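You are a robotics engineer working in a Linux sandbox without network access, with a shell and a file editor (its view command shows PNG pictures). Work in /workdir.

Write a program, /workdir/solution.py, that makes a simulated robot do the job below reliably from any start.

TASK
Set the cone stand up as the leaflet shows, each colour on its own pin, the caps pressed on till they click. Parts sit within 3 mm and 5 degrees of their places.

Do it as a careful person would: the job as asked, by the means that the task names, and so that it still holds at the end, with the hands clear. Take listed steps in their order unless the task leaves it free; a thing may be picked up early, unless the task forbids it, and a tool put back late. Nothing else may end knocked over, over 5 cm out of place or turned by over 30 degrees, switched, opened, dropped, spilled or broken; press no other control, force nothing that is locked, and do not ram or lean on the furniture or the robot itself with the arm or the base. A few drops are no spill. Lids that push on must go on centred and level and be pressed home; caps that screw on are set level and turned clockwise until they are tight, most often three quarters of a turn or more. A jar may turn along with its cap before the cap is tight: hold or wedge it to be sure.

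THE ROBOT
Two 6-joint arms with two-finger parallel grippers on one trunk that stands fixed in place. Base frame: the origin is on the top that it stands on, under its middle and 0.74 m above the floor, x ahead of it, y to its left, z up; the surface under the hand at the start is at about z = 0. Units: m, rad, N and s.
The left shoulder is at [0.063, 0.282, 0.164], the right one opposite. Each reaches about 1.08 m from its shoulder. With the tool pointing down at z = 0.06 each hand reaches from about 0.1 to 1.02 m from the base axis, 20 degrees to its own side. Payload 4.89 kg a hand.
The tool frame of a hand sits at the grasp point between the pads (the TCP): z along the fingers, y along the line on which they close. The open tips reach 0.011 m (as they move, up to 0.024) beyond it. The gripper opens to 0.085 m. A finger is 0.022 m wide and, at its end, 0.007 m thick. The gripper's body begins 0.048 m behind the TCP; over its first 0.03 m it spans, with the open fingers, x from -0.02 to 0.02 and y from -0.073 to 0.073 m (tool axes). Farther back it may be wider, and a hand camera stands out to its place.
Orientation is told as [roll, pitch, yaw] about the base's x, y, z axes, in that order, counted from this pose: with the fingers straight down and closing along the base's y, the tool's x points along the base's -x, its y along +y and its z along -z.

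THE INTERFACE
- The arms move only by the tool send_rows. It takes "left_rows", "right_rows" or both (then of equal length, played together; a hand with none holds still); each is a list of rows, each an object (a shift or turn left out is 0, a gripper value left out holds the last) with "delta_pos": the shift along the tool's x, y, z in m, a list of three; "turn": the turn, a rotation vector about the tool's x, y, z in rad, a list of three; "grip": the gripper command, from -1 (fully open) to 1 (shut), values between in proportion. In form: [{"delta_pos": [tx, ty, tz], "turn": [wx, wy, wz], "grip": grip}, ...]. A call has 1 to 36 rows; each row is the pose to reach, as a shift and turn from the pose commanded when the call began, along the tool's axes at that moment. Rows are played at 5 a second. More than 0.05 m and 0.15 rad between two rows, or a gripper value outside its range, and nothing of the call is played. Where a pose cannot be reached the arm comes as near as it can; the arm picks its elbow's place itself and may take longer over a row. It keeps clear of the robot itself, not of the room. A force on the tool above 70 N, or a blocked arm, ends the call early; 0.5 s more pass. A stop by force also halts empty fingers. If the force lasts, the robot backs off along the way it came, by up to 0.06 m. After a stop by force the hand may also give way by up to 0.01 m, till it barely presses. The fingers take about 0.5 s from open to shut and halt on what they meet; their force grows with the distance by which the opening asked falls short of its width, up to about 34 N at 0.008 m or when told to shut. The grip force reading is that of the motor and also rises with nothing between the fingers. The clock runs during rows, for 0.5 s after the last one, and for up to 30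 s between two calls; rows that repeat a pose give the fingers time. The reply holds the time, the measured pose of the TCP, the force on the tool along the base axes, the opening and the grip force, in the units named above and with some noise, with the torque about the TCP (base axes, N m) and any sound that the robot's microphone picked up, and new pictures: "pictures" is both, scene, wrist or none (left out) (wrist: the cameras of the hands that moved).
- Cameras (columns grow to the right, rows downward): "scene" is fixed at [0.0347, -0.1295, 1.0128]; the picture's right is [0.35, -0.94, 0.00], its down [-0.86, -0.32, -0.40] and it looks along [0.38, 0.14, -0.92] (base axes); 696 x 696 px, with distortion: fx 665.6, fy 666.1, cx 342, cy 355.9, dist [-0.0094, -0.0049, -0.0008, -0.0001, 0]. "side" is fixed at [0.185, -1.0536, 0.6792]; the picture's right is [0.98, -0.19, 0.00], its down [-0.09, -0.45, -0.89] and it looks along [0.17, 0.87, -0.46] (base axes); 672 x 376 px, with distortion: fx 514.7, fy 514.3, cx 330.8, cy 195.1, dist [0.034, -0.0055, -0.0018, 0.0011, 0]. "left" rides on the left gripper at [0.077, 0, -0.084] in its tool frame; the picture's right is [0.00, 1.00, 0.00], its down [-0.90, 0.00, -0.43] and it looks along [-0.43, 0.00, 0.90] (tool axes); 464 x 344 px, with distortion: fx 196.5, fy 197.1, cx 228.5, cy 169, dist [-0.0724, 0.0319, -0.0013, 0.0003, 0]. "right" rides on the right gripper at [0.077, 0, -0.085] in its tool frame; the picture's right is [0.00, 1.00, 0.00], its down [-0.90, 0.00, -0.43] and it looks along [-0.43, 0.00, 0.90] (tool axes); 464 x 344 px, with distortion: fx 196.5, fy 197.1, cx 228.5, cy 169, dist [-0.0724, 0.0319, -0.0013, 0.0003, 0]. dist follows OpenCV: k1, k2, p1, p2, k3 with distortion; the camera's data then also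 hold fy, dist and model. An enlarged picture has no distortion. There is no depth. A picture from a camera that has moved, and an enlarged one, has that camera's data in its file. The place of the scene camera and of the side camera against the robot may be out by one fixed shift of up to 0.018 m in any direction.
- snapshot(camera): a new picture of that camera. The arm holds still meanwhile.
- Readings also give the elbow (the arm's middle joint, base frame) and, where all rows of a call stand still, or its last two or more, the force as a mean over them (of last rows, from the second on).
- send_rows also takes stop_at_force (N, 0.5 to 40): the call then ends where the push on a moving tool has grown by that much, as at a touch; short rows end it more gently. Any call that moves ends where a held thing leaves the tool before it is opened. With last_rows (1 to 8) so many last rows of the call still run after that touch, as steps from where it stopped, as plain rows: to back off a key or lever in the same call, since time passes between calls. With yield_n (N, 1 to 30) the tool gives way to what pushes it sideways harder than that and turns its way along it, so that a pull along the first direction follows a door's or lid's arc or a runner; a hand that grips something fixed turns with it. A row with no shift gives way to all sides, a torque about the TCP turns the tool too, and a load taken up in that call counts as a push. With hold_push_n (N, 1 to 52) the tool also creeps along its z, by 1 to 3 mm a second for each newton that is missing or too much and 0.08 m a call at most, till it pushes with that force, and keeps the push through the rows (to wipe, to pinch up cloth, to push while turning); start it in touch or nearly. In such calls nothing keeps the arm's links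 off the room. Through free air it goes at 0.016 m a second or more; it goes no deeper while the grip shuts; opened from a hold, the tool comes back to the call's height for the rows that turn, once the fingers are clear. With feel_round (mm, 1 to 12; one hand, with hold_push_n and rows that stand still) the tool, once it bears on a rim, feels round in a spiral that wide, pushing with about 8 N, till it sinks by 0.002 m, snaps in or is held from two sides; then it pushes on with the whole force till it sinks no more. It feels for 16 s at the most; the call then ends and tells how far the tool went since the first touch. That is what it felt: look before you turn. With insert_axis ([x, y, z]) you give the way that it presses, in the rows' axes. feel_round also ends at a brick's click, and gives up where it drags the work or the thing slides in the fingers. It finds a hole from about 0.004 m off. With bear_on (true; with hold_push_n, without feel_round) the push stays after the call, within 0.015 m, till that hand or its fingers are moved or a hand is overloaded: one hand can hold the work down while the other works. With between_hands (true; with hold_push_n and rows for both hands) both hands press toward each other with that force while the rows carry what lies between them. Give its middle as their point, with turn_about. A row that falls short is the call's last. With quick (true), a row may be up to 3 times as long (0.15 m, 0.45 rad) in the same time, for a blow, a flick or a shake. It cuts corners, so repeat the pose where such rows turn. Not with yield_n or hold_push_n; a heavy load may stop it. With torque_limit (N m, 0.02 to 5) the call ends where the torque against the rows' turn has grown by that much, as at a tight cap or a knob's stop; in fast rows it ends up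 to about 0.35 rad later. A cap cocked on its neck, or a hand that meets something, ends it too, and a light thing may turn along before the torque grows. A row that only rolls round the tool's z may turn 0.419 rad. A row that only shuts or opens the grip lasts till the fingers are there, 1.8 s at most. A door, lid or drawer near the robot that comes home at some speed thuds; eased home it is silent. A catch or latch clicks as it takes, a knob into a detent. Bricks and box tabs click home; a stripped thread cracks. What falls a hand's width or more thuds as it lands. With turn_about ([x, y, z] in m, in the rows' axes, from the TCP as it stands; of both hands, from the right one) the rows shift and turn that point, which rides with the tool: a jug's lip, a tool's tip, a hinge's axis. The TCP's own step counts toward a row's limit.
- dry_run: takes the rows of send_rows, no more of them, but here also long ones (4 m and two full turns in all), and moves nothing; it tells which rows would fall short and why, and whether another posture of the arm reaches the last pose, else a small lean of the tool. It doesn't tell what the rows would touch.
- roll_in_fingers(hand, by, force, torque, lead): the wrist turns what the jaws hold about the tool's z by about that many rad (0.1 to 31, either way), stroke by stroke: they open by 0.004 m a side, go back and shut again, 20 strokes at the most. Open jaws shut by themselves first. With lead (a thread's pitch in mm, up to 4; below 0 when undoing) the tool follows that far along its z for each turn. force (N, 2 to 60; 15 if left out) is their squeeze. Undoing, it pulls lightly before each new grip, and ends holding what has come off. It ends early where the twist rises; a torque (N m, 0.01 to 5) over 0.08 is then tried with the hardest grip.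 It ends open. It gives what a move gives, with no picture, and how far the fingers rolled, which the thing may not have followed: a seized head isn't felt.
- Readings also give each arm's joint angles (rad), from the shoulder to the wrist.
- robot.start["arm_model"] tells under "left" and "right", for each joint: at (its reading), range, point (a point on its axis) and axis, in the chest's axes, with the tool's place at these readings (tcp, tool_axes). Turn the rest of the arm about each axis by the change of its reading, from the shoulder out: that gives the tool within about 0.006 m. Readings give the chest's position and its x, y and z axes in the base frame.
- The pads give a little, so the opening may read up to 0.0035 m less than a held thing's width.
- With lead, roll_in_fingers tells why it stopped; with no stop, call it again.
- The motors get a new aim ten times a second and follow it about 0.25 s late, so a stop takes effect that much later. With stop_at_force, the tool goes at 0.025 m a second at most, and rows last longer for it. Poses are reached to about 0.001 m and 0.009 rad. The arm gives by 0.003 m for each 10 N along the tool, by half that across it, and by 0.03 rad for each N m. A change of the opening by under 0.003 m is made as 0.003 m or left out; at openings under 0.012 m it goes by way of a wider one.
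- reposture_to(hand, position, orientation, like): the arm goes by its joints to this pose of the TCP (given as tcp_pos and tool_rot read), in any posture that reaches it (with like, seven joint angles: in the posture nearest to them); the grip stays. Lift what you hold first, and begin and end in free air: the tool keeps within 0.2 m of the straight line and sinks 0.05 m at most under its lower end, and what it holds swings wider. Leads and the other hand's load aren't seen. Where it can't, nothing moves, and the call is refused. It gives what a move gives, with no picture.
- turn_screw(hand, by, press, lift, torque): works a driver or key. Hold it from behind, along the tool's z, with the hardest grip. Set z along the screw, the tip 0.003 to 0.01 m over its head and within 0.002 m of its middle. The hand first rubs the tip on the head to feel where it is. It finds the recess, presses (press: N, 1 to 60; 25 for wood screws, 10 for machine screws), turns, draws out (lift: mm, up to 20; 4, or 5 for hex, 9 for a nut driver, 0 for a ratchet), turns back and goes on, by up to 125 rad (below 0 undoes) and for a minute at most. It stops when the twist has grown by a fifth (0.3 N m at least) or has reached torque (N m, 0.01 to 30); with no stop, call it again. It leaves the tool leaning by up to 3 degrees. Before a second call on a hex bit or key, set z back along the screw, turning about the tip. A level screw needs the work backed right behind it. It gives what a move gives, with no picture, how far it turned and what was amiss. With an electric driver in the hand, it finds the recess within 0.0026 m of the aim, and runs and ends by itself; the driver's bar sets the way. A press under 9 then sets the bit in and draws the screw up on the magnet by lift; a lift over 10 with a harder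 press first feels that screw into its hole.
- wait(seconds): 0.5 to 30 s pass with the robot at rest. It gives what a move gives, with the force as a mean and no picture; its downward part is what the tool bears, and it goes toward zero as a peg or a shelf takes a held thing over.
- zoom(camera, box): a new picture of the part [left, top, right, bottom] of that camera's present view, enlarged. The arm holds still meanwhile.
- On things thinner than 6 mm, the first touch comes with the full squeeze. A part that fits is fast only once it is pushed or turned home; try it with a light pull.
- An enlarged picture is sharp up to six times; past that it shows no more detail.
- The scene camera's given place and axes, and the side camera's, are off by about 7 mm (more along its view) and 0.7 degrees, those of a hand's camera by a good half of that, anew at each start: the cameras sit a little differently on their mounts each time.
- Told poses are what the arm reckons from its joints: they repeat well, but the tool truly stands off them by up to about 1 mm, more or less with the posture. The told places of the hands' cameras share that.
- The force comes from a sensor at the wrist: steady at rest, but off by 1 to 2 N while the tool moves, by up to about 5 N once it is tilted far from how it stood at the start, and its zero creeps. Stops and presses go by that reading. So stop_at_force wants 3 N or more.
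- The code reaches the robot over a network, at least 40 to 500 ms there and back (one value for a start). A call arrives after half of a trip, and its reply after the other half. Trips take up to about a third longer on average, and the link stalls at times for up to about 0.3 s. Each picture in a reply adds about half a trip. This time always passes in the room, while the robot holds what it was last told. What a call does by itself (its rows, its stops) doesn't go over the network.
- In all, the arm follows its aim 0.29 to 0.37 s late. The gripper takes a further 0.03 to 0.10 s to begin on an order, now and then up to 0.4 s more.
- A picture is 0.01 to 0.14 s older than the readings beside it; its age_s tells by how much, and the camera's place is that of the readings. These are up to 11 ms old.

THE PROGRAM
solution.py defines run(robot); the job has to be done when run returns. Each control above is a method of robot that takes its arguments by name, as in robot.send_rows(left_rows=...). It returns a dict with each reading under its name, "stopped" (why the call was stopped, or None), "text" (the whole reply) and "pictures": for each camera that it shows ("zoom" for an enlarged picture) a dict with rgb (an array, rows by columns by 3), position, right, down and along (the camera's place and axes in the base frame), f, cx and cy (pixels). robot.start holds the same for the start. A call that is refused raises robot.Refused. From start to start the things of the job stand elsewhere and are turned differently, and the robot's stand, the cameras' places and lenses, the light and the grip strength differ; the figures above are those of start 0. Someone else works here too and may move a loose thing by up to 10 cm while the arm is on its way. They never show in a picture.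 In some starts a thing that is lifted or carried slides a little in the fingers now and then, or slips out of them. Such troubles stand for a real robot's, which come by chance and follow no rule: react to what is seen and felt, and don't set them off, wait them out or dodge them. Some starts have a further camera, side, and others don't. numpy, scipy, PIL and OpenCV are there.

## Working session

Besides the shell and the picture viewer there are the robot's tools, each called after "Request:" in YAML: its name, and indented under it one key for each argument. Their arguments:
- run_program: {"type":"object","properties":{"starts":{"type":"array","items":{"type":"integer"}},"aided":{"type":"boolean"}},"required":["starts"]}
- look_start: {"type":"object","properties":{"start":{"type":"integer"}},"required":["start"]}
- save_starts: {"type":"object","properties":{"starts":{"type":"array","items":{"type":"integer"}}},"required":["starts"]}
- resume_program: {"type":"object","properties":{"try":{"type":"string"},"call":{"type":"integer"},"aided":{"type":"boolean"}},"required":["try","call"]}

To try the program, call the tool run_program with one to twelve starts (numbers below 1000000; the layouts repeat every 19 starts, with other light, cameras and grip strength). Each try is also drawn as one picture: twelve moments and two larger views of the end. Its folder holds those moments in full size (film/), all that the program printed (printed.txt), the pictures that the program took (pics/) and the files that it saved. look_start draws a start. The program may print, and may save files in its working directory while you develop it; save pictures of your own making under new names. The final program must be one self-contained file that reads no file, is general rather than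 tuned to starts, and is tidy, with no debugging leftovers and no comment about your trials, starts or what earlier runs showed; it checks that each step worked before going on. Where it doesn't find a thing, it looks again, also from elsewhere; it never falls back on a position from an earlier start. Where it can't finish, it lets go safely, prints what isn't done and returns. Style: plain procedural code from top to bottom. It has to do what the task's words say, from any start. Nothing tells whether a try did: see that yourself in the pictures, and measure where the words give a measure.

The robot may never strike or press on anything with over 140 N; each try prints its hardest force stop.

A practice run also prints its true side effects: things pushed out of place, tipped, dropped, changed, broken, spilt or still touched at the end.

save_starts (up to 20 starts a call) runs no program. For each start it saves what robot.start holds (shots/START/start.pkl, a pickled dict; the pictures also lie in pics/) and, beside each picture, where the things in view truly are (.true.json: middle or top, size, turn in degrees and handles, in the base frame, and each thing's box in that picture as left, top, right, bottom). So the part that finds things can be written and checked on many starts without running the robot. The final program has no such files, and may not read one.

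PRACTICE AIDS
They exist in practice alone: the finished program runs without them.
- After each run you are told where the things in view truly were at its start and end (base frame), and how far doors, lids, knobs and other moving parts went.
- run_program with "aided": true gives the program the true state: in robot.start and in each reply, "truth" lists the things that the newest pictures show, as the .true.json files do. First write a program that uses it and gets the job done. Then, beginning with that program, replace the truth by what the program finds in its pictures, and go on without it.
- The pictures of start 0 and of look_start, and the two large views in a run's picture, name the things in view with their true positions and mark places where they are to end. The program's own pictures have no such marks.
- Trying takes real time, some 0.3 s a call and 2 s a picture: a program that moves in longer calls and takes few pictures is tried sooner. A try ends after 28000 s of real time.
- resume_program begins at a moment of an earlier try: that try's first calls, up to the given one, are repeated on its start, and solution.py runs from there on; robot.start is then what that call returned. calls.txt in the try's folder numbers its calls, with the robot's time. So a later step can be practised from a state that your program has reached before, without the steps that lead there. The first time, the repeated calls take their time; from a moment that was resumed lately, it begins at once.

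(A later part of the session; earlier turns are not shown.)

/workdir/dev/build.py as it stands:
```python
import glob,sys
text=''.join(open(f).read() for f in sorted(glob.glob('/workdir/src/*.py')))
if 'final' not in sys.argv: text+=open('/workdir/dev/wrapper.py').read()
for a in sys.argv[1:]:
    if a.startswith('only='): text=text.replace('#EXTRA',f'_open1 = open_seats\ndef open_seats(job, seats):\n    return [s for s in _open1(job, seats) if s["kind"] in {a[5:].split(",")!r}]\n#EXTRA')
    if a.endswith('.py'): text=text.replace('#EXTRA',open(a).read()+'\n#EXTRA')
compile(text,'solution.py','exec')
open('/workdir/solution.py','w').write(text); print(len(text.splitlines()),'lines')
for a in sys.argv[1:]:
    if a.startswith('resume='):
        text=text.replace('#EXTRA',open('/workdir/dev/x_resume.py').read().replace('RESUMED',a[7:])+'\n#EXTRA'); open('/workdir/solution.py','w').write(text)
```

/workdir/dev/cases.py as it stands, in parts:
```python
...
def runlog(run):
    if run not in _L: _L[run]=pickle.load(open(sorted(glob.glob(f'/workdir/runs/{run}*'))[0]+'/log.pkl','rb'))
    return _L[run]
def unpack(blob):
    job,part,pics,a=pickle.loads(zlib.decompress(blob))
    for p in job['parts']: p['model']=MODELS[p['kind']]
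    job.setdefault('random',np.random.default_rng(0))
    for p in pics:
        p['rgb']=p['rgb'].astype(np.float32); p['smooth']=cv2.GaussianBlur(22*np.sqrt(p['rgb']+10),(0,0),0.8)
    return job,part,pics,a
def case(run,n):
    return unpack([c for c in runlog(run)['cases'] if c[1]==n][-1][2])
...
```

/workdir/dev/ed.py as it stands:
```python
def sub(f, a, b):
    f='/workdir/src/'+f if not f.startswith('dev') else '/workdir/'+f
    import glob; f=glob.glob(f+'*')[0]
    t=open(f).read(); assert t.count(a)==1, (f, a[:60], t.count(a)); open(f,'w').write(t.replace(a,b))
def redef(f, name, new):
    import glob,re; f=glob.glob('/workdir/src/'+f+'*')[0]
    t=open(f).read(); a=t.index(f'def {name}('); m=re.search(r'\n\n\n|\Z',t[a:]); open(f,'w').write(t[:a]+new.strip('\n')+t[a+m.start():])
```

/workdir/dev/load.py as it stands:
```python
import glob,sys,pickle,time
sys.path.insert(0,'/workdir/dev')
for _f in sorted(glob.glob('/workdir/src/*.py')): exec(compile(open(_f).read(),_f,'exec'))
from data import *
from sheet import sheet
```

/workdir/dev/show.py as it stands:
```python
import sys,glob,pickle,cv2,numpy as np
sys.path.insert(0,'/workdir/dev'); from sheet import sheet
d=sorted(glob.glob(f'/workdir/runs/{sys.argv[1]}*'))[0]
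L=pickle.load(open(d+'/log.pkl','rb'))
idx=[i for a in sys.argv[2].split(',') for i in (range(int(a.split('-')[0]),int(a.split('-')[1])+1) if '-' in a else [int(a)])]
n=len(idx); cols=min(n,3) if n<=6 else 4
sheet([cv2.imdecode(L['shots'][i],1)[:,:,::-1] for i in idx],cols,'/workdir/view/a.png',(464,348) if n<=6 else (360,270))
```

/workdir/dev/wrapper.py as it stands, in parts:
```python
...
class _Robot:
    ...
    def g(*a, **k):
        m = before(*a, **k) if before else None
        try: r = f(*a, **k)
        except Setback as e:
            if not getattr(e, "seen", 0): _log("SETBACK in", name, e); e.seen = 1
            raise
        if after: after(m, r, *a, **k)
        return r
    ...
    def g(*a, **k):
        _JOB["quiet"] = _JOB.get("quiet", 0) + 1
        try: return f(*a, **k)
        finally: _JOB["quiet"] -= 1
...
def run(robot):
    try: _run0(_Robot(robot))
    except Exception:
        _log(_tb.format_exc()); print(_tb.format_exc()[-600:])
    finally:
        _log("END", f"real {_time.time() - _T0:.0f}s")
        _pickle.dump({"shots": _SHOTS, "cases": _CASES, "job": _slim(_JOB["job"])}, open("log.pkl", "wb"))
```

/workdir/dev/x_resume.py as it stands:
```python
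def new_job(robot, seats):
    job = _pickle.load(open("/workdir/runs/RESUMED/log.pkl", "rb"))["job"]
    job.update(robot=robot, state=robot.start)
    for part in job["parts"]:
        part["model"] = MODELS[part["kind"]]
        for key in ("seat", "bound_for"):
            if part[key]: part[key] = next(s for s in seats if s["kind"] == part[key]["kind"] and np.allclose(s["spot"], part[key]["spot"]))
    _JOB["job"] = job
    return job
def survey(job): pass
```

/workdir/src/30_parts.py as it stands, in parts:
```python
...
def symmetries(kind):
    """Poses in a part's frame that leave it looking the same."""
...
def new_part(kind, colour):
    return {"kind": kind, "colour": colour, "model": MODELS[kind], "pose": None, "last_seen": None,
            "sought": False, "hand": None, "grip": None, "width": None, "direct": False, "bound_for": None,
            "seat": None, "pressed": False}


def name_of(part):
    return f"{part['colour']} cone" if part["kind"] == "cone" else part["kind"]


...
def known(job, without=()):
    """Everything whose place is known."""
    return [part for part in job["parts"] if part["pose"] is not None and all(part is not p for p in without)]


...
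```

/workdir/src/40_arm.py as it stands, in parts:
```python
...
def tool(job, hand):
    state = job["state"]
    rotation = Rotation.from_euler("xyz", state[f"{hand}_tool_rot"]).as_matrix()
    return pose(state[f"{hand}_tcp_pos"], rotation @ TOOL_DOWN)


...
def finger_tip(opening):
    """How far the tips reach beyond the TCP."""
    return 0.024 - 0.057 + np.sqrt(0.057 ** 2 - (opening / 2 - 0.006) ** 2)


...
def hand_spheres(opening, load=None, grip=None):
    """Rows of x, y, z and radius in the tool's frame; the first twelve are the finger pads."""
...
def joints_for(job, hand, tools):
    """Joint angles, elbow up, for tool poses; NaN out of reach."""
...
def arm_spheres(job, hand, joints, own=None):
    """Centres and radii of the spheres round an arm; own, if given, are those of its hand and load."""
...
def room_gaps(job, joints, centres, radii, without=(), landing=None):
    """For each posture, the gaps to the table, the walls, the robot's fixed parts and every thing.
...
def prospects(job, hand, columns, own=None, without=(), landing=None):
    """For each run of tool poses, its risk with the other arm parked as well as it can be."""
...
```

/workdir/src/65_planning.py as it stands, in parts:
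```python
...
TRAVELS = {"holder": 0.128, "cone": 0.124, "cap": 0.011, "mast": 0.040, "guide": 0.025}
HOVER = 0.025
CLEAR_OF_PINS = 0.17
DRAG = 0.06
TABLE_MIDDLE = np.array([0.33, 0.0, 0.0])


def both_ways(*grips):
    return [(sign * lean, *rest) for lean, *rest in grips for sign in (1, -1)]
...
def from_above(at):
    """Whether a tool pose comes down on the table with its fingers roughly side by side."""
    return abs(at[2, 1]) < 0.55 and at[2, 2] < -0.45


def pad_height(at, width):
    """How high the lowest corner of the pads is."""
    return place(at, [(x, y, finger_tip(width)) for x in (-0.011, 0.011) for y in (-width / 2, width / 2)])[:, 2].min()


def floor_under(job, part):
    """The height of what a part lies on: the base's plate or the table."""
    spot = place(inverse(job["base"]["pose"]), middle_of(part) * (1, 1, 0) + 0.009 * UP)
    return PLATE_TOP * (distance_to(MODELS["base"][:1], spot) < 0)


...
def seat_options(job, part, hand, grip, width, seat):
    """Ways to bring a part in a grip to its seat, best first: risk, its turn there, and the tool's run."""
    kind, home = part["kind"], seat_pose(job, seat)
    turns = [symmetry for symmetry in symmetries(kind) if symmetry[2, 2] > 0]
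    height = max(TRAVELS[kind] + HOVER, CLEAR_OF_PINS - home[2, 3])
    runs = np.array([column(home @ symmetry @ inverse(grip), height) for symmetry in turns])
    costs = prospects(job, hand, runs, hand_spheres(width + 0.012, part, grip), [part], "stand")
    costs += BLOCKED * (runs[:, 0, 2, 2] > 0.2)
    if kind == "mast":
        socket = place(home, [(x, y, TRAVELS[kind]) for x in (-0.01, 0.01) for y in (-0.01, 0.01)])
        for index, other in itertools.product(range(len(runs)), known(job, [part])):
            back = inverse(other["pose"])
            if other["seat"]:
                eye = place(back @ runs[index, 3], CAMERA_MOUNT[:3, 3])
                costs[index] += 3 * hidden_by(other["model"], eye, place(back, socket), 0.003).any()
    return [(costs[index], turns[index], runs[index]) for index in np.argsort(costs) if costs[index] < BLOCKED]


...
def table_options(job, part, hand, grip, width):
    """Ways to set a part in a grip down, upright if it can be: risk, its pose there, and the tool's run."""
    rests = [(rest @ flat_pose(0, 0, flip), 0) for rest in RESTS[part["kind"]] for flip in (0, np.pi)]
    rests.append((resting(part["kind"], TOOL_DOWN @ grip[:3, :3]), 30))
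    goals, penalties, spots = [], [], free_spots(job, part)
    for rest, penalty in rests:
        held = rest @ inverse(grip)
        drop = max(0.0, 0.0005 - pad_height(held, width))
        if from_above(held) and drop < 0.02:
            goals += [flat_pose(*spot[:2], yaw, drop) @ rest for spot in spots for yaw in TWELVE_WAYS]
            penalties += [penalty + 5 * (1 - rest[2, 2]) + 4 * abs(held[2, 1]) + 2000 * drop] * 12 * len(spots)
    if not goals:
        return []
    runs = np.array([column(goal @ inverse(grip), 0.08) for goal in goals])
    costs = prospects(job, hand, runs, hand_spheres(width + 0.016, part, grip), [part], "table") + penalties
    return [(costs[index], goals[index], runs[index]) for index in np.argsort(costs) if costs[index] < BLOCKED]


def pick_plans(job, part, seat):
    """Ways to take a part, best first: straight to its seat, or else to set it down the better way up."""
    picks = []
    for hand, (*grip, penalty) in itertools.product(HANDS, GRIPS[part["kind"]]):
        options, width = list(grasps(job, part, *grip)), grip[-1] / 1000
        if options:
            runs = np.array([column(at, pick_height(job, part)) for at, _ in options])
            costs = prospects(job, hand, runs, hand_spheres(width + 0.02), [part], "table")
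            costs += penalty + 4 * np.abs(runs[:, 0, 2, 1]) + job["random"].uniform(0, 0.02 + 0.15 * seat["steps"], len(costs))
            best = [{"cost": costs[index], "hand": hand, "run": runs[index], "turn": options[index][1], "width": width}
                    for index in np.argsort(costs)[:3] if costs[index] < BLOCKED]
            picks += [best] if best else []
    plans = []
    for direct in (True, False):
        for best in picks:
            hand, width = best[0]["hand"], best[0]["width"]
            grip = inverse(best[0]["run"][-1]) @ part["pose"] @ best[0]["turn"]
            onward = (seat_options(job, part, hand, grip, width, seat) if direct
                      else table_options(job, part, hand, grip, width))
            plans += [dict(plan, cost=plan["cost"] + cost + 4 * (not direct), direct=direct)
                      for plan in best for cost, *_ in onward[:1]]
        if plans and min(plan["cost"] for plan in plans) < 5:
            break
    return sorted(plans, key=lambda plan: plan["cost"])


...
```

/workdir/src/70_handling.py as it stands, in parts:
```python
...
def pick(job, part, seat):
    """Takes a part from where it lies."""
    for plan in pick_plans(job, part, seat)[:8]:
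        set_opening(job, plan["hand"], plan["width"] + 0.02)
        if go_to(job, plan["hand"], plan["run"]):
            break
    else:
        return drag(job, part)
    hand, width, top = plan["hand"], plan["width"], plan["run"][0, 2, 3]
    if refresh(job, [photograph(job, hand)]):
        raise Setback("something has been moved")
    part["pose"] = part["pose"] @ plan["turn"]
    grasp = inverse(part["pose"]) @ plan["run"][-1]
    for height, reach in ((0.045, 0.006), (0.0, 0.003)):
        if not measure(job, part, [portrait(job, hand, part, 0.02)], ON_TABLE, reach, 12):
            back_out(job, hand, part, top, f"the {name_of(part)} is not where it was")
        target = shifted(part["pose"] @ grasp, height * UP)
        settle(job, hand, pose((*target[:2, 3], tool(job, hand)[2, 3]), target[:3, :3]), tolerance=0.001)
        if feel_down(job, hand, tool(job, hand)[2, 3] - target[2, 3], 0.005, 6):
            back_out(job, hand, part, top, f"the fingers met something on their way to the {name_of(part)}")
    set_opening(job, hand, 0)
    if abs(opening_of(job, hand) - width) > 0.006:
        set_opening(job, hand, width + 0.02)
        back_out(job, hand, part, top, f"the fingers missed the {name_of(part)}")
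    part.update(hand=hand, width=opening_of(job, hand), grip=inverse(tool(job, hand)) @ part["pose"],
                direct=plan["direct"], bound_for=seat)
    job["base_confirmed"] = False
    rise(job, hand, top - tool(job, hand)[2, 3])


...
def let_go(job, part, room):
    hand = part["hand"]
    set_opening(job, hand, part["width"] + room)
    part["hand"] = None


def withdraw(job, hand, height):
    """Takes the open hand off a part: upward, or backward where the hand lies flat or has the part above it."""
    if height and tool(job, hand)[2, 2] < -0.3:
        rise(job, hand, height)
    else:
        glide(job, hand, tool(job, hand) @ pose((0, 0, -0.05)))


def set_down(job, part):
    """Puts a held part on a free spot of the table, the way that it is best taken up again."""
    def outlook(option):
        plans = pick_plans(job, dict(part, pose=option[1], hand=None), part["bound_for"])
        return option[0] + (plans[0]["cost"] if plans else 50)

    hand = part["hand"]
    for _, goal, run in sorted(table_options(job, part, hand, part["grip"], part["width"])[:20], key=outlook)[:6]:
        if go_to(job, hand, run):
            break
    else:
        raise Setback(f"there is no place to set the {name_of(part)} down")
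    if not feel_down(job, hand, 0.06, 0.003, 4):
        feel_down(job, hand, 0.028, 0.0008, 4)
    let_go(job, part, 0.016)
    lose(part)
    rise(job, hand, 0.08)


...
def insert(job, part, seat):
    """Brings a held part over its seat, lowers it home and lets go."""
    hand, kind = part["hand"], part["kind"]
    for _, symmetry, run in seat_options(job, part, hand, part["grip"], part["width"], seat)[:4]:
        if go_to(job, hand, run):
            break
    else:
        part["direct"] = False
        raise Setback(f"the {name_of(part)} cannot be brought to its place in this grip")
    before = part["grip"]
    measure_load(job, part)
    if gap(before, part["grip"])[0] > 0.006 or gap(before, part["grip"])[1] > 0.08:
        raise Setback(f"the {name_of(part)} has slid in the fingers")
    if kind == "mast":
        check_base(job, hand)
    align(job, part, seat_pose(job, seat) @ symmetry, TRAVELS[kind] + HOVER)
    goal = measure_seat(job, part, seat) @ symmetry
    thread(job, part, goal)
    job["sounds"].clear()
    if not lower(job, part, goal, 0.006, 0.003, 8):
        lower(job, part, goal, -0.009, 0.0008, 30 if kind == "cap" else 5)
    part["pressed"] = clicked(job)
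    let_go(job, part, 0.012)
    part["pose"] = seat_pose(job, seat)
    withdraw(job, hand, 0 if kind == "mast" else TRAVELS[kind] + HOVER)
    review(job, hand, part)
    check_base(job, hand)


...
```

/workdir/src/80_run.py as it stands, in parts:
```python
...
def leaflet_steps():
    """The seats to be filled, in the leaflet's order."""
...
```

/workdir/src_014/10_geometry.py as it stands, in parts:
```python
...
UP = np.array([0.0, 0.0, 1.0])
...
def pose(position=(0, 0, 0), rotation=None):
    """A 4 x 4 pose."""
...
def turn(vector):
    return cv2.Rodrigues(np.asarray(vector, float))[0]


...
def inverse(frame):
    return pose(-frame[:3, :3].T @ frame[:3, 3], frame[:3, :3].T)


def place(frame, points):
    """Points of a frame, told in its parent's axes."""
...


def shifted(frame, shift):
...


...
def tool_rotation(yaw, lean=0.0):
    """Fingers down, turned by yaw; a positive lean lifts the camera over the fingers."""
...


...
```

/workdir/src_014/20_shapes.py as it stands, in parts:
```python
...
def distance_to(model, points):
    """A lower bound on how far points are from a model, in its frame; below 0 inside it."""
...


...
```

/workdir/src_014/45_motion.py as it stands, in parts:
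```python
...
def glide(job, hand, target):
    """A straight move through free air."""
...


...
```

Request:
resume_program:
  try: "019_start67"
  call: 102

```text
start 67: the program ran to its end; ended at 995 s after 444 calls; force stops 0; side effects: none; picture: runs/022_start67/film.png
truly, at the start (base frame, m): stand base middle [0.351, -0.05, 0.073], turned -86.0 degrees; cone holder middle [0.095, -0.045, 0.021], turned 92.0 degrees; red thread cone middle [0.301, -0.385, 0.057], turned -71.0 degrees; cone holder middle [0.316, 0.319, 0.021], turned 101.0 degrees; teal thread cone middle [0.204, -0.204, 0.057], turned -103.0 degrees; cone holder middle [0.508, -0.013, 0.021], turned 90.0 degrees; yellow thread cone middle [0.604, -0.106, 0.057], turned -16.0 degrees; square mast middle [0.178, 0.074, 0.006], turned 71.0 degrees; thread guide middle [0.41, 0.257, 0.022], turned 109.0 degrees; cone cap middle [0.432, -0.226, 0.007], turned 65.0 degrees; cone cap middle [0.404, -0.315, 0.007], turned 6.0 degrees; cone cap middle [0.095, -0.299, 0.007], turned -36.0 degrees; leaflet middle [0.585, 0.26, 0.133], turned -90.0 degrees
truly, at the end (base frame, m): stand base middle [0.351, -0.05, 0.073], turned -86.0 degrees; cone holder middle [0.084, -0.132, 0.019], turned 1.0 degrees; red thread cone middle [0.301, -0.385, 0.057], turned -71.0 degrees; cone holder middle [0.316, 0.319, 0.021], turned 101.0 degrees; teal thread cone middle [0.204, -0.204, 0.057], turned -103.0 degrees; cone holder middle [0.508, -0.013, 0.021], turned 90.0 degrees; yellow thread cone middle [0.604, -0.106, 0.057], turned -16.0 degrees; square mast middle [0.179, 0.074, 0.006], turned -145.0 degrees; thread guide middle [0.41, 0.257, 0.022], turned 109.0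 degrees; cone cap middle [0.432, -0.226, 0.007], turned 65.0 degrees; cone cap middle [0.404, -0.315, 0.007], turned 6.0 degrees; cone cap middle [0.095, -0.299, 0.007], turned -36.0 degrees; leaflet middle [0.585, 0.26, 0.133], turned -90.0 degrees
the fingers met something on their way to the holder; trying again
Stopping: the holder could not be fitted
Not done: holder, holder, holder, red cone, teal cone, yellow cone, cap, cap, cap, mast, guide
```

```bash
cd /workdir && grep -B6 -A3 "held up" runs/021_start66/dev.log | cut -c1-200; echo; grep -vE "  m#" runs/022_start67/dev.log | head -70 | cut -c1-200
```

```text
[409|2105]   down 21.1 stop=False F=[1.1, 1.7, -0.8] B[ 82.1 -18.3 150.8]
[415|2114]   down 10.3 stop=False F=[0.5, 1.4, 0.7] B[ 81.8 -18.8 141.2]
[416|2115]   down 0.0 stop=False F=[0.2, 1.6, -0.1] B[ 81.8 -18.8 141.1]
[417|2115]   reply None snap [-1.9, 3.8, 19.3] [0.3783, -0.016, 0.1384] 0.0307
[418|2120]   down 14.9 stop=False F=[-1.1, 2.2, -1.3] B[ 82. -19. 132.]
[420|2121]   reply stopped in row 2 (right hand): the arm was blocked (forearm on something outside); the com None [1.7, 1.2, -0.9] [0.3834, -0.0187, 0.138] 0.0439
[420|2123] SETBACK in glide the right arm was held up
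[420|2123] FILL mast pale [ 0. 44.] real 439s
[420|2123]   plans [257.9  86.7   6. ] ['2.19 right 45 True']
[427|2133]   m#83 mast 0.99/1 [1.2 0.2 0.1] [0 0 0] 

[0|181] FILL holder black [-82. -18.] real 38s
[0|181]   plans [ 41.8 -70.4  19.6] []
[0|181]   DRAG holder [ 41.8 -70.4  19.6] ['-4.7 left lean 32 [ 15.5 -58.    0. ]']
[8|215]   LOSE holder [ 41.8 -70.4  19.6]
[24|239]   search #0 holder [  83.7 -130.9   19.8] up -0.26
[31|253]   search #2 holder [  84.2 -130.1   18.8] up -0.26
[31|253]   plans [  84.2 -130.1   18.8] ['4.99 right 55 True']
[44|277]   LOSE holder [  84.4 -129.8   19.1]
[44|277] SETBACK in pick the fingers met something on their way to the holder
[52|286]   search #7 holder [  84.2 -130.8   19.7] up -0.26
[59|299]   search #9 holder [  84.1 -130.4   19.3] up -0.26
[59|299]   plans [  84.1 -130.4   19.3] ['4.94 left 55 True']
[73|326]   LOSE holder [  84.1 -131.2   19.1]
[73|326] SETBACK in pick the fingers met something on their way to the holder
[83|340]   search #14 holder [  83.6 -130.8   19.7] up -0.26
[90|354]   search #16 holder [  83.8 -130.2   19.4] up -0.26
[90|354]   plans [  83.8 -130.2   19.4] ['4.93 left 55 True']
[104|384]   LOSE holder [  84.  -131.3   19.2]
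[104|384] SETBACK in pick the fingers met something on their way to the holder
[114|398]   search #21 holder [  84.2 -130.8   19.8] up -0.26
[121|411]   search #23 holder [  84.2 -130.2   19.3] up -0.26
[121|411]   plans [  84.2 -130.2   19.3] ['5.26 right 55 True']
[134|436]   LOSE holder [  84.5 -129.5   19.3]
[134|436] SETBACK in pick the fingers met something on their way to the holder
[142|448]   search #28 holder [  84.1 -131.    19.7] up -0.26
[149|462]   search #30 holder [  84.4 -130.1   19. ] up -0.26
[149|462]   plans [  84.4 -130.1   19. ] ['6.03 right 55 True']
[162|486]   LOSE holder [  84.5 -129.7   19.3]
[162|486] SETBACK in pick the fingers met something on their way to the holder
[170|497]   search #35 holder [  83.7 -130.8   19.7] up -0.26
[177|511]   search #37 holder [  84.  -130.4   19.4] up -0.26
[177|511]   plans [  84.  -130.4   19.4] ['5.85 right 55 True']
[190|535]   LOSE holder [  84.5 -129.8   19.4]
[190|535] SETBACK in pick the fingers met something on their way to the holder
[198|546]   search #42 holder [  83.9 -130.6   19.7] up -0.26
[205|559]   search #44 holder [  84.1 -130.4   19.2] up -0.26
[205|559]   plans [  84.1 -130.4   19.2] ['6.81 right 55 True']
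[218|584]   LOSE holder [  84.5 -129.6   19.3]
[218|584] SETBACK in pick the fingers met something on their way to the holder
[226|596]   search #49 holder [  83.9 -130.9   19.7] up -0.26
[233|609]   search #51 holder [  84.2 -130.2   19.4] up -0.26
[233|609]   plans [  84.2 -130.2   19.4] ['6.01 left 55 True']
[247|638]   LOSE holder [  84.2 -130.8   19.2]
[247|638] SETBACK in pick the fingers met something on their way to the holder
[257|654]   search #56 holder [  84.1 -131.    19.7] up -0.26
[264|668]   search #58 holder [  84.2 -130.2   19.2] up -0.26
[264|668]   plans [  84.2 -130.2   19.2] ['5.12 right 55 True']
[277|693]   LOSE holder [  84.2 -129.6   19.3]
[277|693] SETBACK in pick the fingers met something on their way to the holder
[285|704]   search #63 holder [  83.5 -131.    19.8] up -0.26
[292|717]   search #65 holder [  84.1 -130.2   19.1] up -0.26
[292|717]   plans [  84.1 -130.2   19.1] ['6.90 left 55 True']
[305|744]   LOSE holder [  83.9 -131.2   19.1]
[305|744] SETBACK in pick the fingers met something on their way to the holder
[315|758]   search #70 holder [  84.2 -130.9   19.7] up -0.26
[322|771]   search #72 holder [  84.1 -130.3   19.1] up -0.26
[322|771]   plans [  84.1 -130.3   19.1] ['4.94 right 55 True']
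[335|795]   LOSE holder [  84.5 -129.6   19.2]
[335|795] SETBACK in pick the fingers met something on their way to the holder
[343|805]   search #77 holder [  84.1 -130.8   19.7] up -0.26
[350|819]   search #79 holder [  83.9 -130.3   19.3] up -0.26
[350|819]   plans [  83.9 -130.3   19.3] ['6.81 right 55 True']
[363|844]   LOSE holder [  84.5 -129.4   19.2]
[363|844] SETBACK in pick the fingers met something on their way to the holder
[371|854]   search #84 holder [  83.7 -131.1   19.7] up -0.26
[378|868]   search #86 holder [  84.2 -130.1   19.1] up -0.26
[378|868]   plans [  84.2 -130.1   19.1] ['5.80 left 55 True']
[392|896]   LOSE holder [  84.  -131.    19.1]
[392|896] SETBACK in pick the fingers met something on their way to the holder
[402|912]   search #91 holder [  83.8 -131.1   19.7] up -0.26
```

```bash
cd /workdir && sed -n 8,14p runs/022_start67/dev.log | cut -c1-200; sed -n 136,150p runs/022_start67/calls.txt; cat > dev/d6.py <<'EOF'
exec(open('/workdir/dev/cases.py').read())
job,part,pics,a=case('022_start67',5)
print(job['state']['right_tcp_pos'], part['pose'][:3,2]*100, part['pose'][:3,3]*1e3)
seat=leaflet_steps()[0]
for p in pick_plans(job,part,seat)[:6]:
    at=p['run'][-1]; print(round(p['cost'],2),p['hand'],p['direct'],p['width'],at[:3,3]*1e3,at[:3,2]*100,at[:3,0]*100,at[:3,1]*100,pad_height(at,p['width'])*1e3,pad_height(at,p['width']+0.02)*1e3)
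    own=hand_spheres(p['width']+0.02); c=place(at,own[:,:3]); h=c[:,2]-own[:,3]; print('   low',np.argsort(h)[:6],np.sort(h)[:6]*1e3)
EOF
OMP_NUM_THREADS=1 python3 dev/d6.py; python3 dev/show.py 022_start67 2-7
```

```text
[38|267]   m#5 holder 0.86/1 [0.3 0.3 0.2] [2 0 0] 
[41|271]   m#6 holder 0.85/1 [-0.   0.   0.1] [1 0 0] 
[44|277]   LOSE holder [  84.4 -129.8   19.1]
[44|277] SETBACK in pick the fingers met something on their way to the holder
[52|286]   search #7 holder [  84.2 -130.8   19.7] up -0.26
[59|299]   search #9 holder [  84.1 -130.4   19.3] up -0.26
[59|299]   plans [  84.1 -130.4   19.3] ['4.94 left 55 True']
136 262.6 s send_rows
137 265.5 s send_rows
138 266.8 s send_rows
139 266.9 s zoom
140 267.1 s zoom
141 268.1 s send_rows
142 271.3 s send_rows
143 271.4 s zoom
144 272.4 s send_rows
145 275.2 s send_rows
146 276.8 s send_rows
147 277.9 s send_rows
148 278.0 s dry_run
149 279.4 s send_rows
150 283.3 s send_rows
[0.088, -0.1135, 0.1315] [ -7.7  96.3 -25.6] [  85.8 -149.8   24. ]
4.79 left True 0.038 [  87.8 -114.4   30.9] [-36.7 -73.2 -57.4] [ 32.  -67.9  66.1] [-87.3   5.9  48.3] 1.4999999999999978 -1.4133644753604526
   low [ 0  1  3  4  2 12] [-3.2 -0.7  4.7  7.2  7.3 10. ]
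4.82 right True 0.038 [  87.8 -114.4   30.9] [-36.7 -73.2 -57.4] [ 32.  -67.9  66.1] [-87.3   5.9  48.3] 1.4999999999999978 -1.4133644753604526
   low [ 0  1  3  4  2 12] [-3.2 -0.7  4.7  7.2  7.3 10. ]
```

View /workdir/view/a.png

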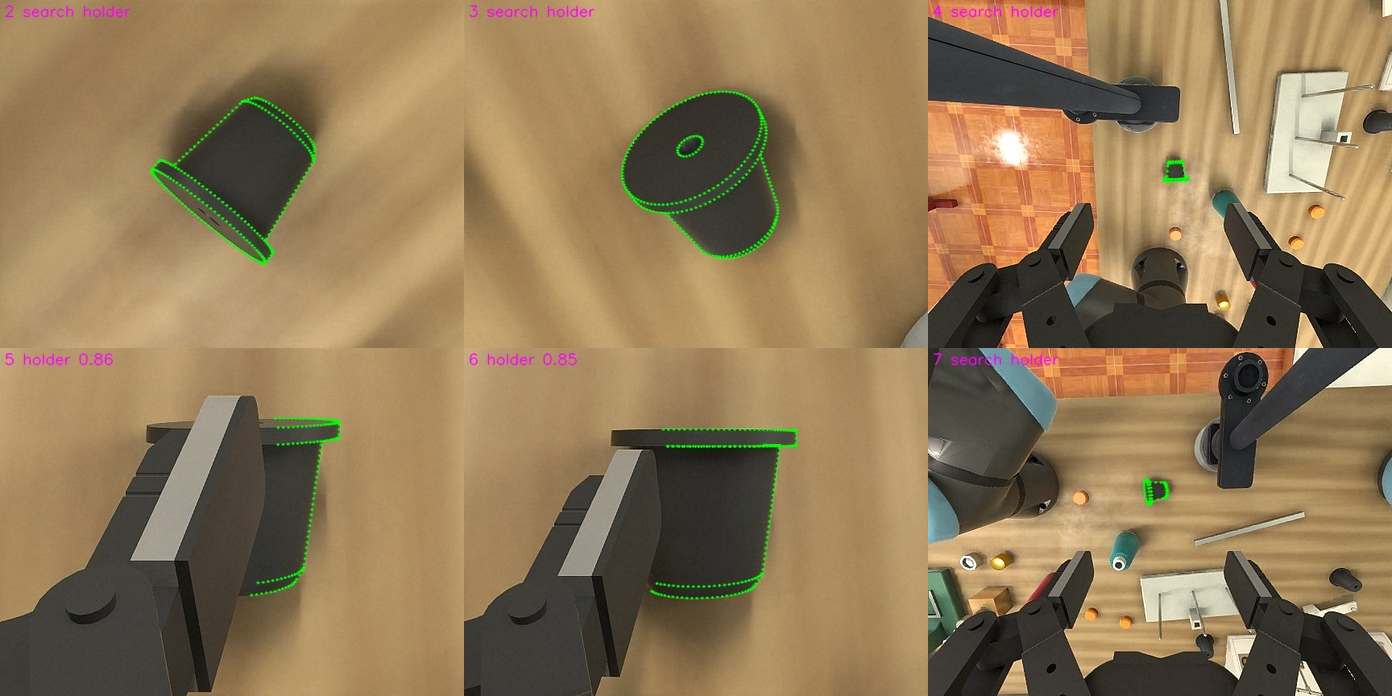

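```bash
cd /workdir && cat > dev/d7.py <<'EOF'
exec(open('/workdir/dev/cases.py').read())
L=runlog('021_start66')
cs=[c for c in L['cases'] if c[1]<83][-1]
job,part,pics,a=unpack(cs[2]); h='right'
print(cs[1],job['walls'],tool(job,h)[:3,3]*1e3,tool(job,h)[:3,2]*100,job['state']['right_joint angles'],job['state']['right_elbow'])
at=tool(job,h); at[:3,3]=(0.3783,-0.016,0.1384)
names=['range','table','wall','post','self','clutter']+[name_of(p) for p in known(job) if not p['hand']]
for d in (0,0.02,0.05):
    j=joints_for(job,h,at@pose((0,0,-d))); c,r=arm_spheres(job,h,j); g=room_gaps(job,j,c,r)[0]
    print(j[0].round(2).tolist(),[(names[i],round(g[i]*1e3)) for i in np.argsort(g)[:6]])
    dd=job['clutter'].query(c[0])[0]-r; i=dd.argmin(); print('  clutter',i,dd[i]*1e3,c[0,i]*1e3); print('  cuff',c[0,29:35]*1e3)
EOF
OMP_NUM_THREADS=1 python3 dev/d7.py; ls runs/021_start66/film
```

```text
82 [0.8 0.7] [376.  -16.6 178.2] [-99.   14.2   1.5] [0.384, 0.812, 0.0, 1.244, 0.466, 1.045, -0.003] [0.343, -0.2978, 0.457]
[0.38, 0.86, 1.26, 0.53, 1.05, -0.0] [('base', -20), ('yellow cone', -15), ('clutter', 19), ('wall', 33), ('teal cone', 38), ('cap', 41)]
  clutter 36 19.19681958639386 [618.6 -49.9 184.8]
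  cuff [[ 635.2 -187.8  257.6]
 [ 669.6 -173.9  234.8]
 [ 671.5 -178.5  234.8]
 [ 654.1 -135.5  234.8]
 [ 636.8  -92.6  234.8]
 [ 619.4  -49.6  234.8]]
[0.37, 0.9, 1.19, 0.5, 1.06, -0.0] [('yellow cone', -9), ('base', -1), ('wall', 15), ('clutter', 19), ('teal cone', 40), ('cap', 47)]
  clutter 6 18.605878832913632 [   2.3 -270.8  164. ]
  cuff [[ 652.2 -191.1  256.1]
 [ 687.5 -177.5  234.5]
 [ 689.3 -182.1  234.5]
 [ 672.6 -138.9  234.5]
 [ 655.9  -95.7  234.5]
 [ 639.2  -52.5  234.5]]
[0.35, 0.95, 1.09, 0.45, 1.08, -0.0] [('wall', -12), ('yellow cone', 13), ('clutter', 17), ('base', 29), ('teal cone', 47), ('holder', 64)]
  clutter 6 16.871813493256475 [   5.5 -269.6  164. ]
  cuff [[ 678.  -196.   253.7]
 [ 714.6 -182.7  234.1]
 [ 716.3 -187.4  234.1]
 [ 700.5 -143.9  234.1]
 [ 684.7 -100.3  234.1]
 [ 668.9  -56.8  234.1]]
00_1291s.png
01_1361s.png
02_1435s.png
03_1513s.png
04_1601s.png
05_1686s.png
06_1777s.png
07_1871s.png
08_1972s.png
09_2076s.png
10_2186s.png
11_2279s.png
```

```bash
cd /workdir && python3 - <<'EOF'
exec(open('/workdir/dev/ed.py').read())
redef('65','grasps','''def fingers_pass(part, at, opening):
    """Whether open fingers get past a part on their way straight down to a pose."""
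    pads = hand_spheres(opening)[:12]
    path = place(at, pads[:, :3]) + np.arange(0, 0.06, 0.005)[:, None, None] * UP
    return np.all(distance_to(part["model"], place(inverse(part["pose"]), path)) > pads[:, 3])


def grasps(job, part, lean, yaw, height, overlap, width):
    """Tool poses that take a part where it is with one grip, each with the part's matching turn."""
    width, opening = width / 1000, width / 1000 + PICK_ROOM
    grip = (pose((0, 0, height / 1000), tool_rotation(*np.radians([yaw, lean])))
            @ pose((0, 0, overlap / 1000 - finger_tip(width))))
    for symmetry in symmetries(part["kind"]):
        at = part["pose"] @ symmetry @ grip
        lowest = min(pad_height(at, width), pad_height(at, opening))
        at = shifted(at, max(0.0, floor_under(job, part) + 0.0015 - lowest) * UP)
        if from_above(at) and fingers_pass(part, at, opening):
            yield at, symmetry


def retreat_from(kind, at):
    """Where the open hand goes from a seat: upward, or backward where it lies flat or has the part above it."""
    if kind != "mast" and at[2, 2] < -0.3:
        return shifted(at, (TRAVELS[kind] + HOVER) * UP)
    return at @ pose((0, 0, -0.05))
''')
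sub('65','''def pad_height(at, width):
    """How high the lowest corner of the pads is."""
    return place(at, [(x, y, finger_tip(width)) for x in (-0.011, 0.011) for y in (-width / 2, width / 2)])[:, 2].min()
''','''def pad_height(at, opening):
    """How high the lowest corner of the fingertips is."""
    reach = opening / 2 + 0.007
    return place(at, [(x, y, finger_tip(opening)) for x in (-0.011, 0.011) for y in (-reach, reach)])[:, 2].min()
''')
sub('65','''    costs = prospects(job, hand, runs, hand_spheres(width + 0.012, part, grip), [part], "stand")
''','''    visited = np.insert(runs, -1, [retreat_from(kind, run[-1]) for run in runs], axis=1)
    costs = prospects(job, hand, visited, hand_spheres(width + SEAT_ROOM, part, grip), [part], "stand")
''')
sub('65','DRAG = 0.06\n','DRAG = 0.06\n\n# How much wider than a part the fingers open to take it, to leave it at its seat, and to leave it on the table.\nPICK_ROOM, SEAT_ROOM, TABLE_ROOM = 0.02, 0.012, 0.016\n')
sub('65','hand_spheres(width + 0.016, part, grip)','hand_spheres(width + TABLE_ROOM, part, grip)')
sub('65','hand_spheres(width + 0.02), [part]','hand_spheres(width + PICK_ROOM), [part]')
s=open('/workdir/src/70_handling.py').read()
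a=s.index('def withdraw('); b=s.index('def set_down(')
s=s[:a]+s[b:]
s=s.replace('plan["width"] + 0.02','plan["width"] + PICK_ROOM').replace('width + 0.02)','width + PICK_ROOM)').replace('let_go(job, part, 0.016)','let_go(job, part, TABLE_ROOM)').replace('let_go(job, part, 0.012)','let_go(job, part, SEAT_ROOM)')
open('/workdir/src/70_handling.py','w').write(s)
sub('70','    withdraw(job, hand, 0 if kind == "mast" else TRAVELS[kind] + HOVER)\n','    glide(job, hand, retreat_from(kind, tool(job, hand)))\n')
sub('70','''    """Takes a part from where it lies."""
    for plan in pick_plans(job, part, seat)[:8]:
''','''    """Takes a part from where it lies; one that the fingers do not get hold of is dragged elsewhere."""
    part["attempts"] += 1
    for plan in pick_plans(job, part, seat)[:8] if part["attempts"] % 5 else ():
''')
sub('70','direct=plan["direct"], bound_for=seat)','direct=plan["direct"], bound_for=seat, attempts=0)')
sub('30','"seat": None, "pressed": False}','"seat": None, "pressed": False, "attempts": 0}')
EOF
sed -i 's/        part\["model"\] = MODELS\[part\["kind"\]\]/        part["model"] = MODELS[part["kind"]]; part.setdefault("attempts", 0)/' dev/x_resume.py
sed -i "s/for p in job\['parts'\]: p\['model'\]=MODELS\[p\['kind'\]\]/for p in job['parts']: p['model']=MODELS[p['kind']]; p.setdefault('attempts',0)/" dev/cases.py
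python3 dev/build.py; OMP_NUM_THREADS=1 python3 dev/d6.py; cat dev/mock.py
```

```text
2075 lines
[0.088, -0.1135, 0.1315] [ -7.7  96.3 -25.6] [  85.8 -149.8   24. ]
4.7 left True 0.038 [  87.8 -114.4   37.2] [-36.7 -73.2 -57.4] [ 32.  -67.9  66.1] [-87.3   5.9  48.3] 4.4133644753604555 1.5000000000000013
   low [ 0  1  3  4  2 12] [ 3.1  5.6 11.  13.5 13.6 16.3]
4.76 right True 0.038 [  87.8 -114.4   37.2] [-36.7 -73.2 -57.4] [ 32.  -67.9  66.1] [-87.3   5.9  48.3] 4.4133644753604555 1.5000000000000013
   low [ 0  1  3  4  2 12] [ 3.1  5.6 11.  13.5 13.6 16.3]
"""Kinematic mock: real planner, stubbed vision. usage: mock.py layouts..."""
exec(open('/workdir/dev/load.py').read())
np.set_printoptions(precision=3,suppress=True,linewidth=160)
S=surveys(); BY={s%19:s for s in S}
import os
def world(s):
    f=f'/workdir/dev/cache/world{s}.pkl'
    if os.path.exists(f): return pickle.load(open(f,'rb'))
    lens=pickle.load(open('/workdir/shots/0/start.pkl','rb'))
    class R: start=lens
    job=new_job(R,leaflet_steps()); pics=[]
    for z in S[BY[s]][0][1:]:
        job['state']=z['reading']; pics.append(read_picture(job,z['cam'],z))
    find_walls(job,pics); job['base']['pose']=search(job,job['base'],pics); calibrate(job,pics); take_stock(job,pics)
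    for p in job['parts']:
        if p['pose'] is None:
            print('missing',name_of(p)); c=next(t for t in truth(s) if p['colour'] in t['name'])['centre']; p['pose']=flat_pose(*c[:2])
    D=job['clutter'].data; D=D[(D[:,2]<0.14)&(D[:,1]<-0.4)]
    w=([p['pose'] for p in job['parts']],job['walls'],D); os.makedirs('/workdir/dev/cache',exist_ok=True); pickle.dump(w,open(f,'wb')); return w
class Mock:
    class Refused(Exception): pass
    def __init__(s,layout):
        s.start=pickle.load(open(f'/workdir/shots/{layout}/start.pkl','rb')); s.st={k:v for k,v in s.start.items() if k!='pictures'}; s.st['text']='x'; s.st['stopped']=None; s.rows=0; s.calls=0; s.least=(9,None)
        for h in HANDS: s.put(h,pose((0.42,0.29*SIDE[h],0.42),TOOL_DOWN))
        s.start.update(s.st)
    def put(s,h,T): s.st[h+'_tcp_pos']=T[:3,3].tolist(); s.st[h+'_tool_rot']=Rotation.from_matrix(T[:3,:3]@TOOL_DOWN).as_euler('xyz').tolist()
    def dry_run(s,**k): return {'text':'ok'}
    def send_rows(s,left_rows=None,right_rows=None,**k):
        h='left' if left_rows else 'right'; rows=left_rows or right_rows; T0=T=tool({'state':s.st},h); s.rows+=len(rows); s.calls+=1; assert len(rows)<=36
        for r in rows:
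            N=T0@pose(r.get('delta_pos',(0,0,0)),turn(r.get('turn',(0,0,0)))); d,a=gap(T,N); assert d<0.05 and a<0.15,(d,a)
            if 'grip' in r: s.st[h+'_gripper_width']=(1-r['grip'])*0.0425 if r['grip']<1 else s.st[h+'_gripper_width']-0.02
            T=N
            p=load_of(s.job,h)
            if 'stop_at_force' in k and p and s.seat and (T@p['grip'])[2,3]<seat_pose(s.job,s.seat)[2,3] and np.linalg.norm((T@p['grip']-seat_pose(s.job,s.seat))[:2,3])<0.01: s.put(h,T); return dict(s.st,stopped='force',heard='snap')
        s.put(h,T); s.st['text']='x'*(s.calls%50); return dict(s.st)
def photograph(*a,**k): return None
def portrait(*a,**k): return None
def measure(*a,**k): return True
def refresh(*a): return False
def measure_load(*a): pass
_calibrate=calibrate
def calibrate(job,pics):
    if pics and pics[0] is not None: _calibrate(job,pics)
def setup(layout):
    r=Mock(layout); seats=leaflet_steps(); job=r.job=new_job(r,seats)
    poses,job['walls'],D=world(layout); job['clutter']=cKDTree(np.vstack([D,-9*UP]))
    for p,at in zip(job['parts'],poses): p['pose']=at
    return r,job,seats
_advance=advance
def advance(job,seat): job['robot'].seat=seat; _advance(job,seat)
_travel=travel; FAILS=[]
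def travel(job,hand,goal,*a):
    ok=_travel(job,hand,goal,*a)
    if not ok: FAILS.append((hand,goal[:3,3].round(2).tolist()))
    return ok
if __name__=='__main__':
  for layout in [int(a) for a in sys.argv[1:]]:
    r,job,seats=setup(layout); t0=time.time(); FAILS.clear(); r.seat=None
    try:
        look_from(job,"right",np.array([0.36,-0.5,0]),(0,0.5,-0.5),(10,20),0.52) or print('no side look')
        for h in HANDS: calibrate_closely(job,h)
        assemble(job,seats)
    except Setback as e: print('NOT DONE',e)
    print(layout,'calls',r.calls,'rows',r.rows,f'{time.time()-t0:.0f}s','failed routes',FAILS,flush=True)
```

```bash
cd /workdir && python3 - <<'EOF'
exec(open('/workdir/dev/ed.py').read())
sub('65','''        lowest = min(pad_height(at, width), pad_height(at, opening))
        at = shifted(at, max(0.0, floor_under(job, part) + 0.0015 - lowest) * UP)
        if from_above(at) and fingers_pass(part, at, opening):
''','''        lift = max(0.0, floor_under(job, part) + 0.0015 - min(pad_height(at, width), pad_height(at, opening)))
        at = shifted(at, lift * UP)
        if from_above(at) and lift * abs(at[2, 1]) < 0.003 and fingers_pass(part, at, opening):
''')
EOF
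python3 dev/build.py; export OMP_NUM_THREADS=1; python3 dev/d6.py; (python3 dev/mock.py 0 1 2 3 4 5 6 7 8 9 > /tmp/m1.txt 2>&1 &  python3 dev/mock.py 10 11 12 13 14 15 16 17 18 > /tmp/m2.txt 2>&1; wait); cat /tmp/m1.txt /tmp/m2.txt | cut -c1-250
```

```text
2075 lines
[0.088, -0.1135, 0.1315] [ -7.7  96.3 -25.6] [  85.8 -149.8   24. ]
12.02 right False 0.039 [  84.  -127.7   29.5] [  -0.     0.2 -100. ] [  8.  -99.7  -0.2] [-99.7  -8.   -0. ] 7.111569837805347 10.559560604289972
   low [ 9  3  6  0 10  4] [ 9.1  9.1  9.1  9.1 17.1 17.1]
12.68 left False 0.05 [  85.7 -148.9   30.9] [ -4.   50.1 -86.5] [-6.9 86.2 50.2] [99.7  8.   0. ] 7.462190903251527 11.49973463039758
   low [0 6 3 9 1 7] [12.  12.  18.  18.  18.6 18.6]
13.08 right False 0.039 [  86.8 -127.6   29.9] [-25.   -0.9 -96.8] [   1.3 -100.     0.6] [-96.8  -1.1  25. ] 1.5000000000000013 2.336681309507253
   low [0 3 1 4 6 9] [ 1.5  1.6  8.5  8.6 18.3 18.3]
13.1 right False 0.039 [  81.2 -128.    29.9] [ 24.8   3.1 -96.8] [ 14.6 -98.9   0.6] [-95.8 -14.3 -25. ] 1.5000000000000013 2.3366767833162343
   low [ 6  9  7 10  0  3] [ 1.5  1.6  8.5  8.6 18.3 18.3]
13.2 left False 0.039 [  86.8 -127.6   29.9] [-25.   -0.9 -96.8] [   1.3 -100.     0.6] [-96.8  -1.1  25. ] 1.5000000000000013 2.336681309507253
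   low [0 3 1 4 6 9] [ 1.5  1.6  8.5  8.6 18.3 18.3]
13.3 right False 0.039 [  86.8 -127.6   29.9] [-25.   -0.9 -96.8] [ -1.3 100.   -0.6] [ 96.8   1.1 -25. ] 1.5000000000000013 2.33668130950725
   low [ 9  6 10  7  3  0] [ 1.5  1.6  8.5  8.6 18.3 18.3]
0 calls 258 rows 1867 10s failed routes []
1 calls 263 rows 1984 16s failed routes [('right', [0.42, -0.54, 0.43]), ('right', [0.27, -0.42, 0.49]), ('right', [0.44, -0.4, 0.43]), ('right', [0.25, -0.34, 0.49])]
2 calls 261 rows 1945 10s failed routes []
3 calls 261 rows 1901 10s failed routes []
no side look
4 calls 260 rows 1912 11s failed routes []
5 calls 258 rows 1793 10s failed routes []
6 calls 257 rows 1902 10s failed routes []
no side look
7 calls 263 rows 1895 14s failed routes [('right', [0.36, -0.5, 0.42]), ('right', [0.36, -0.5, 0.42]), ('right', [0.42, -0.53, 0.41]), ('right', [0.42, -0.53, 0.41]), ('right', [0.36, -0.5, 0.42]), ('right', [0.36, -0.5, 0.42])]
8 calls 259 rows 1882 12s failed routes [('left', [0.41, 0.29, 0.43]), ('left', [0.22, 0.29, 0.49])]
9 calls 267 rows 2018 11s failed routes []
10 calls 257 rows 1924 13s failed routes [('right', [0.34, -0.67, 0.43]), ('right', [0.42, -0.54, 0.43]), ('right', [0.25, -0.5, 0.49]), ('right', [0.27, -0.42, 0.49])]
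11 calls 254 rows 1924 10s failed routes []
no side look
12 calls 260 rows 1918 10s failed routes []
13 calls 254 rows 1817 11s failed routes []
14 calls 261 rows 1840 10s failed routes []
15 calls 259 rows 1841 12s failed routes []
16 calls 259 rows 1870 12s failed routes []
17 calls 259 rows 1856 10s failed routes []
Traceback (most recent call last):
  File "/workdir/dev/mock.py", line 59, in <module>
    r,job,seats=setup(layout); t0=time.time(); FAILS.clear(); r.seat=None
                ~~~~~^^^^^^^^
  File "/workdir/dev/mock.py", line 47, in setup
    poses,job['walls'],D=world(layout); job['clutter']=cKDTree(np.vstack([D,-9*UP]))
                         ~~~~~^^^^^^^^
  File "/workdir/dev/mock.py", line 12, in world
    for z in S[BY[s]][0][1:]:
               ~~^^^
KeyError: 18
```

```bash
cd /workdir && python3 dev/build.py dev/drop.py
```

```text
2101 lines
```

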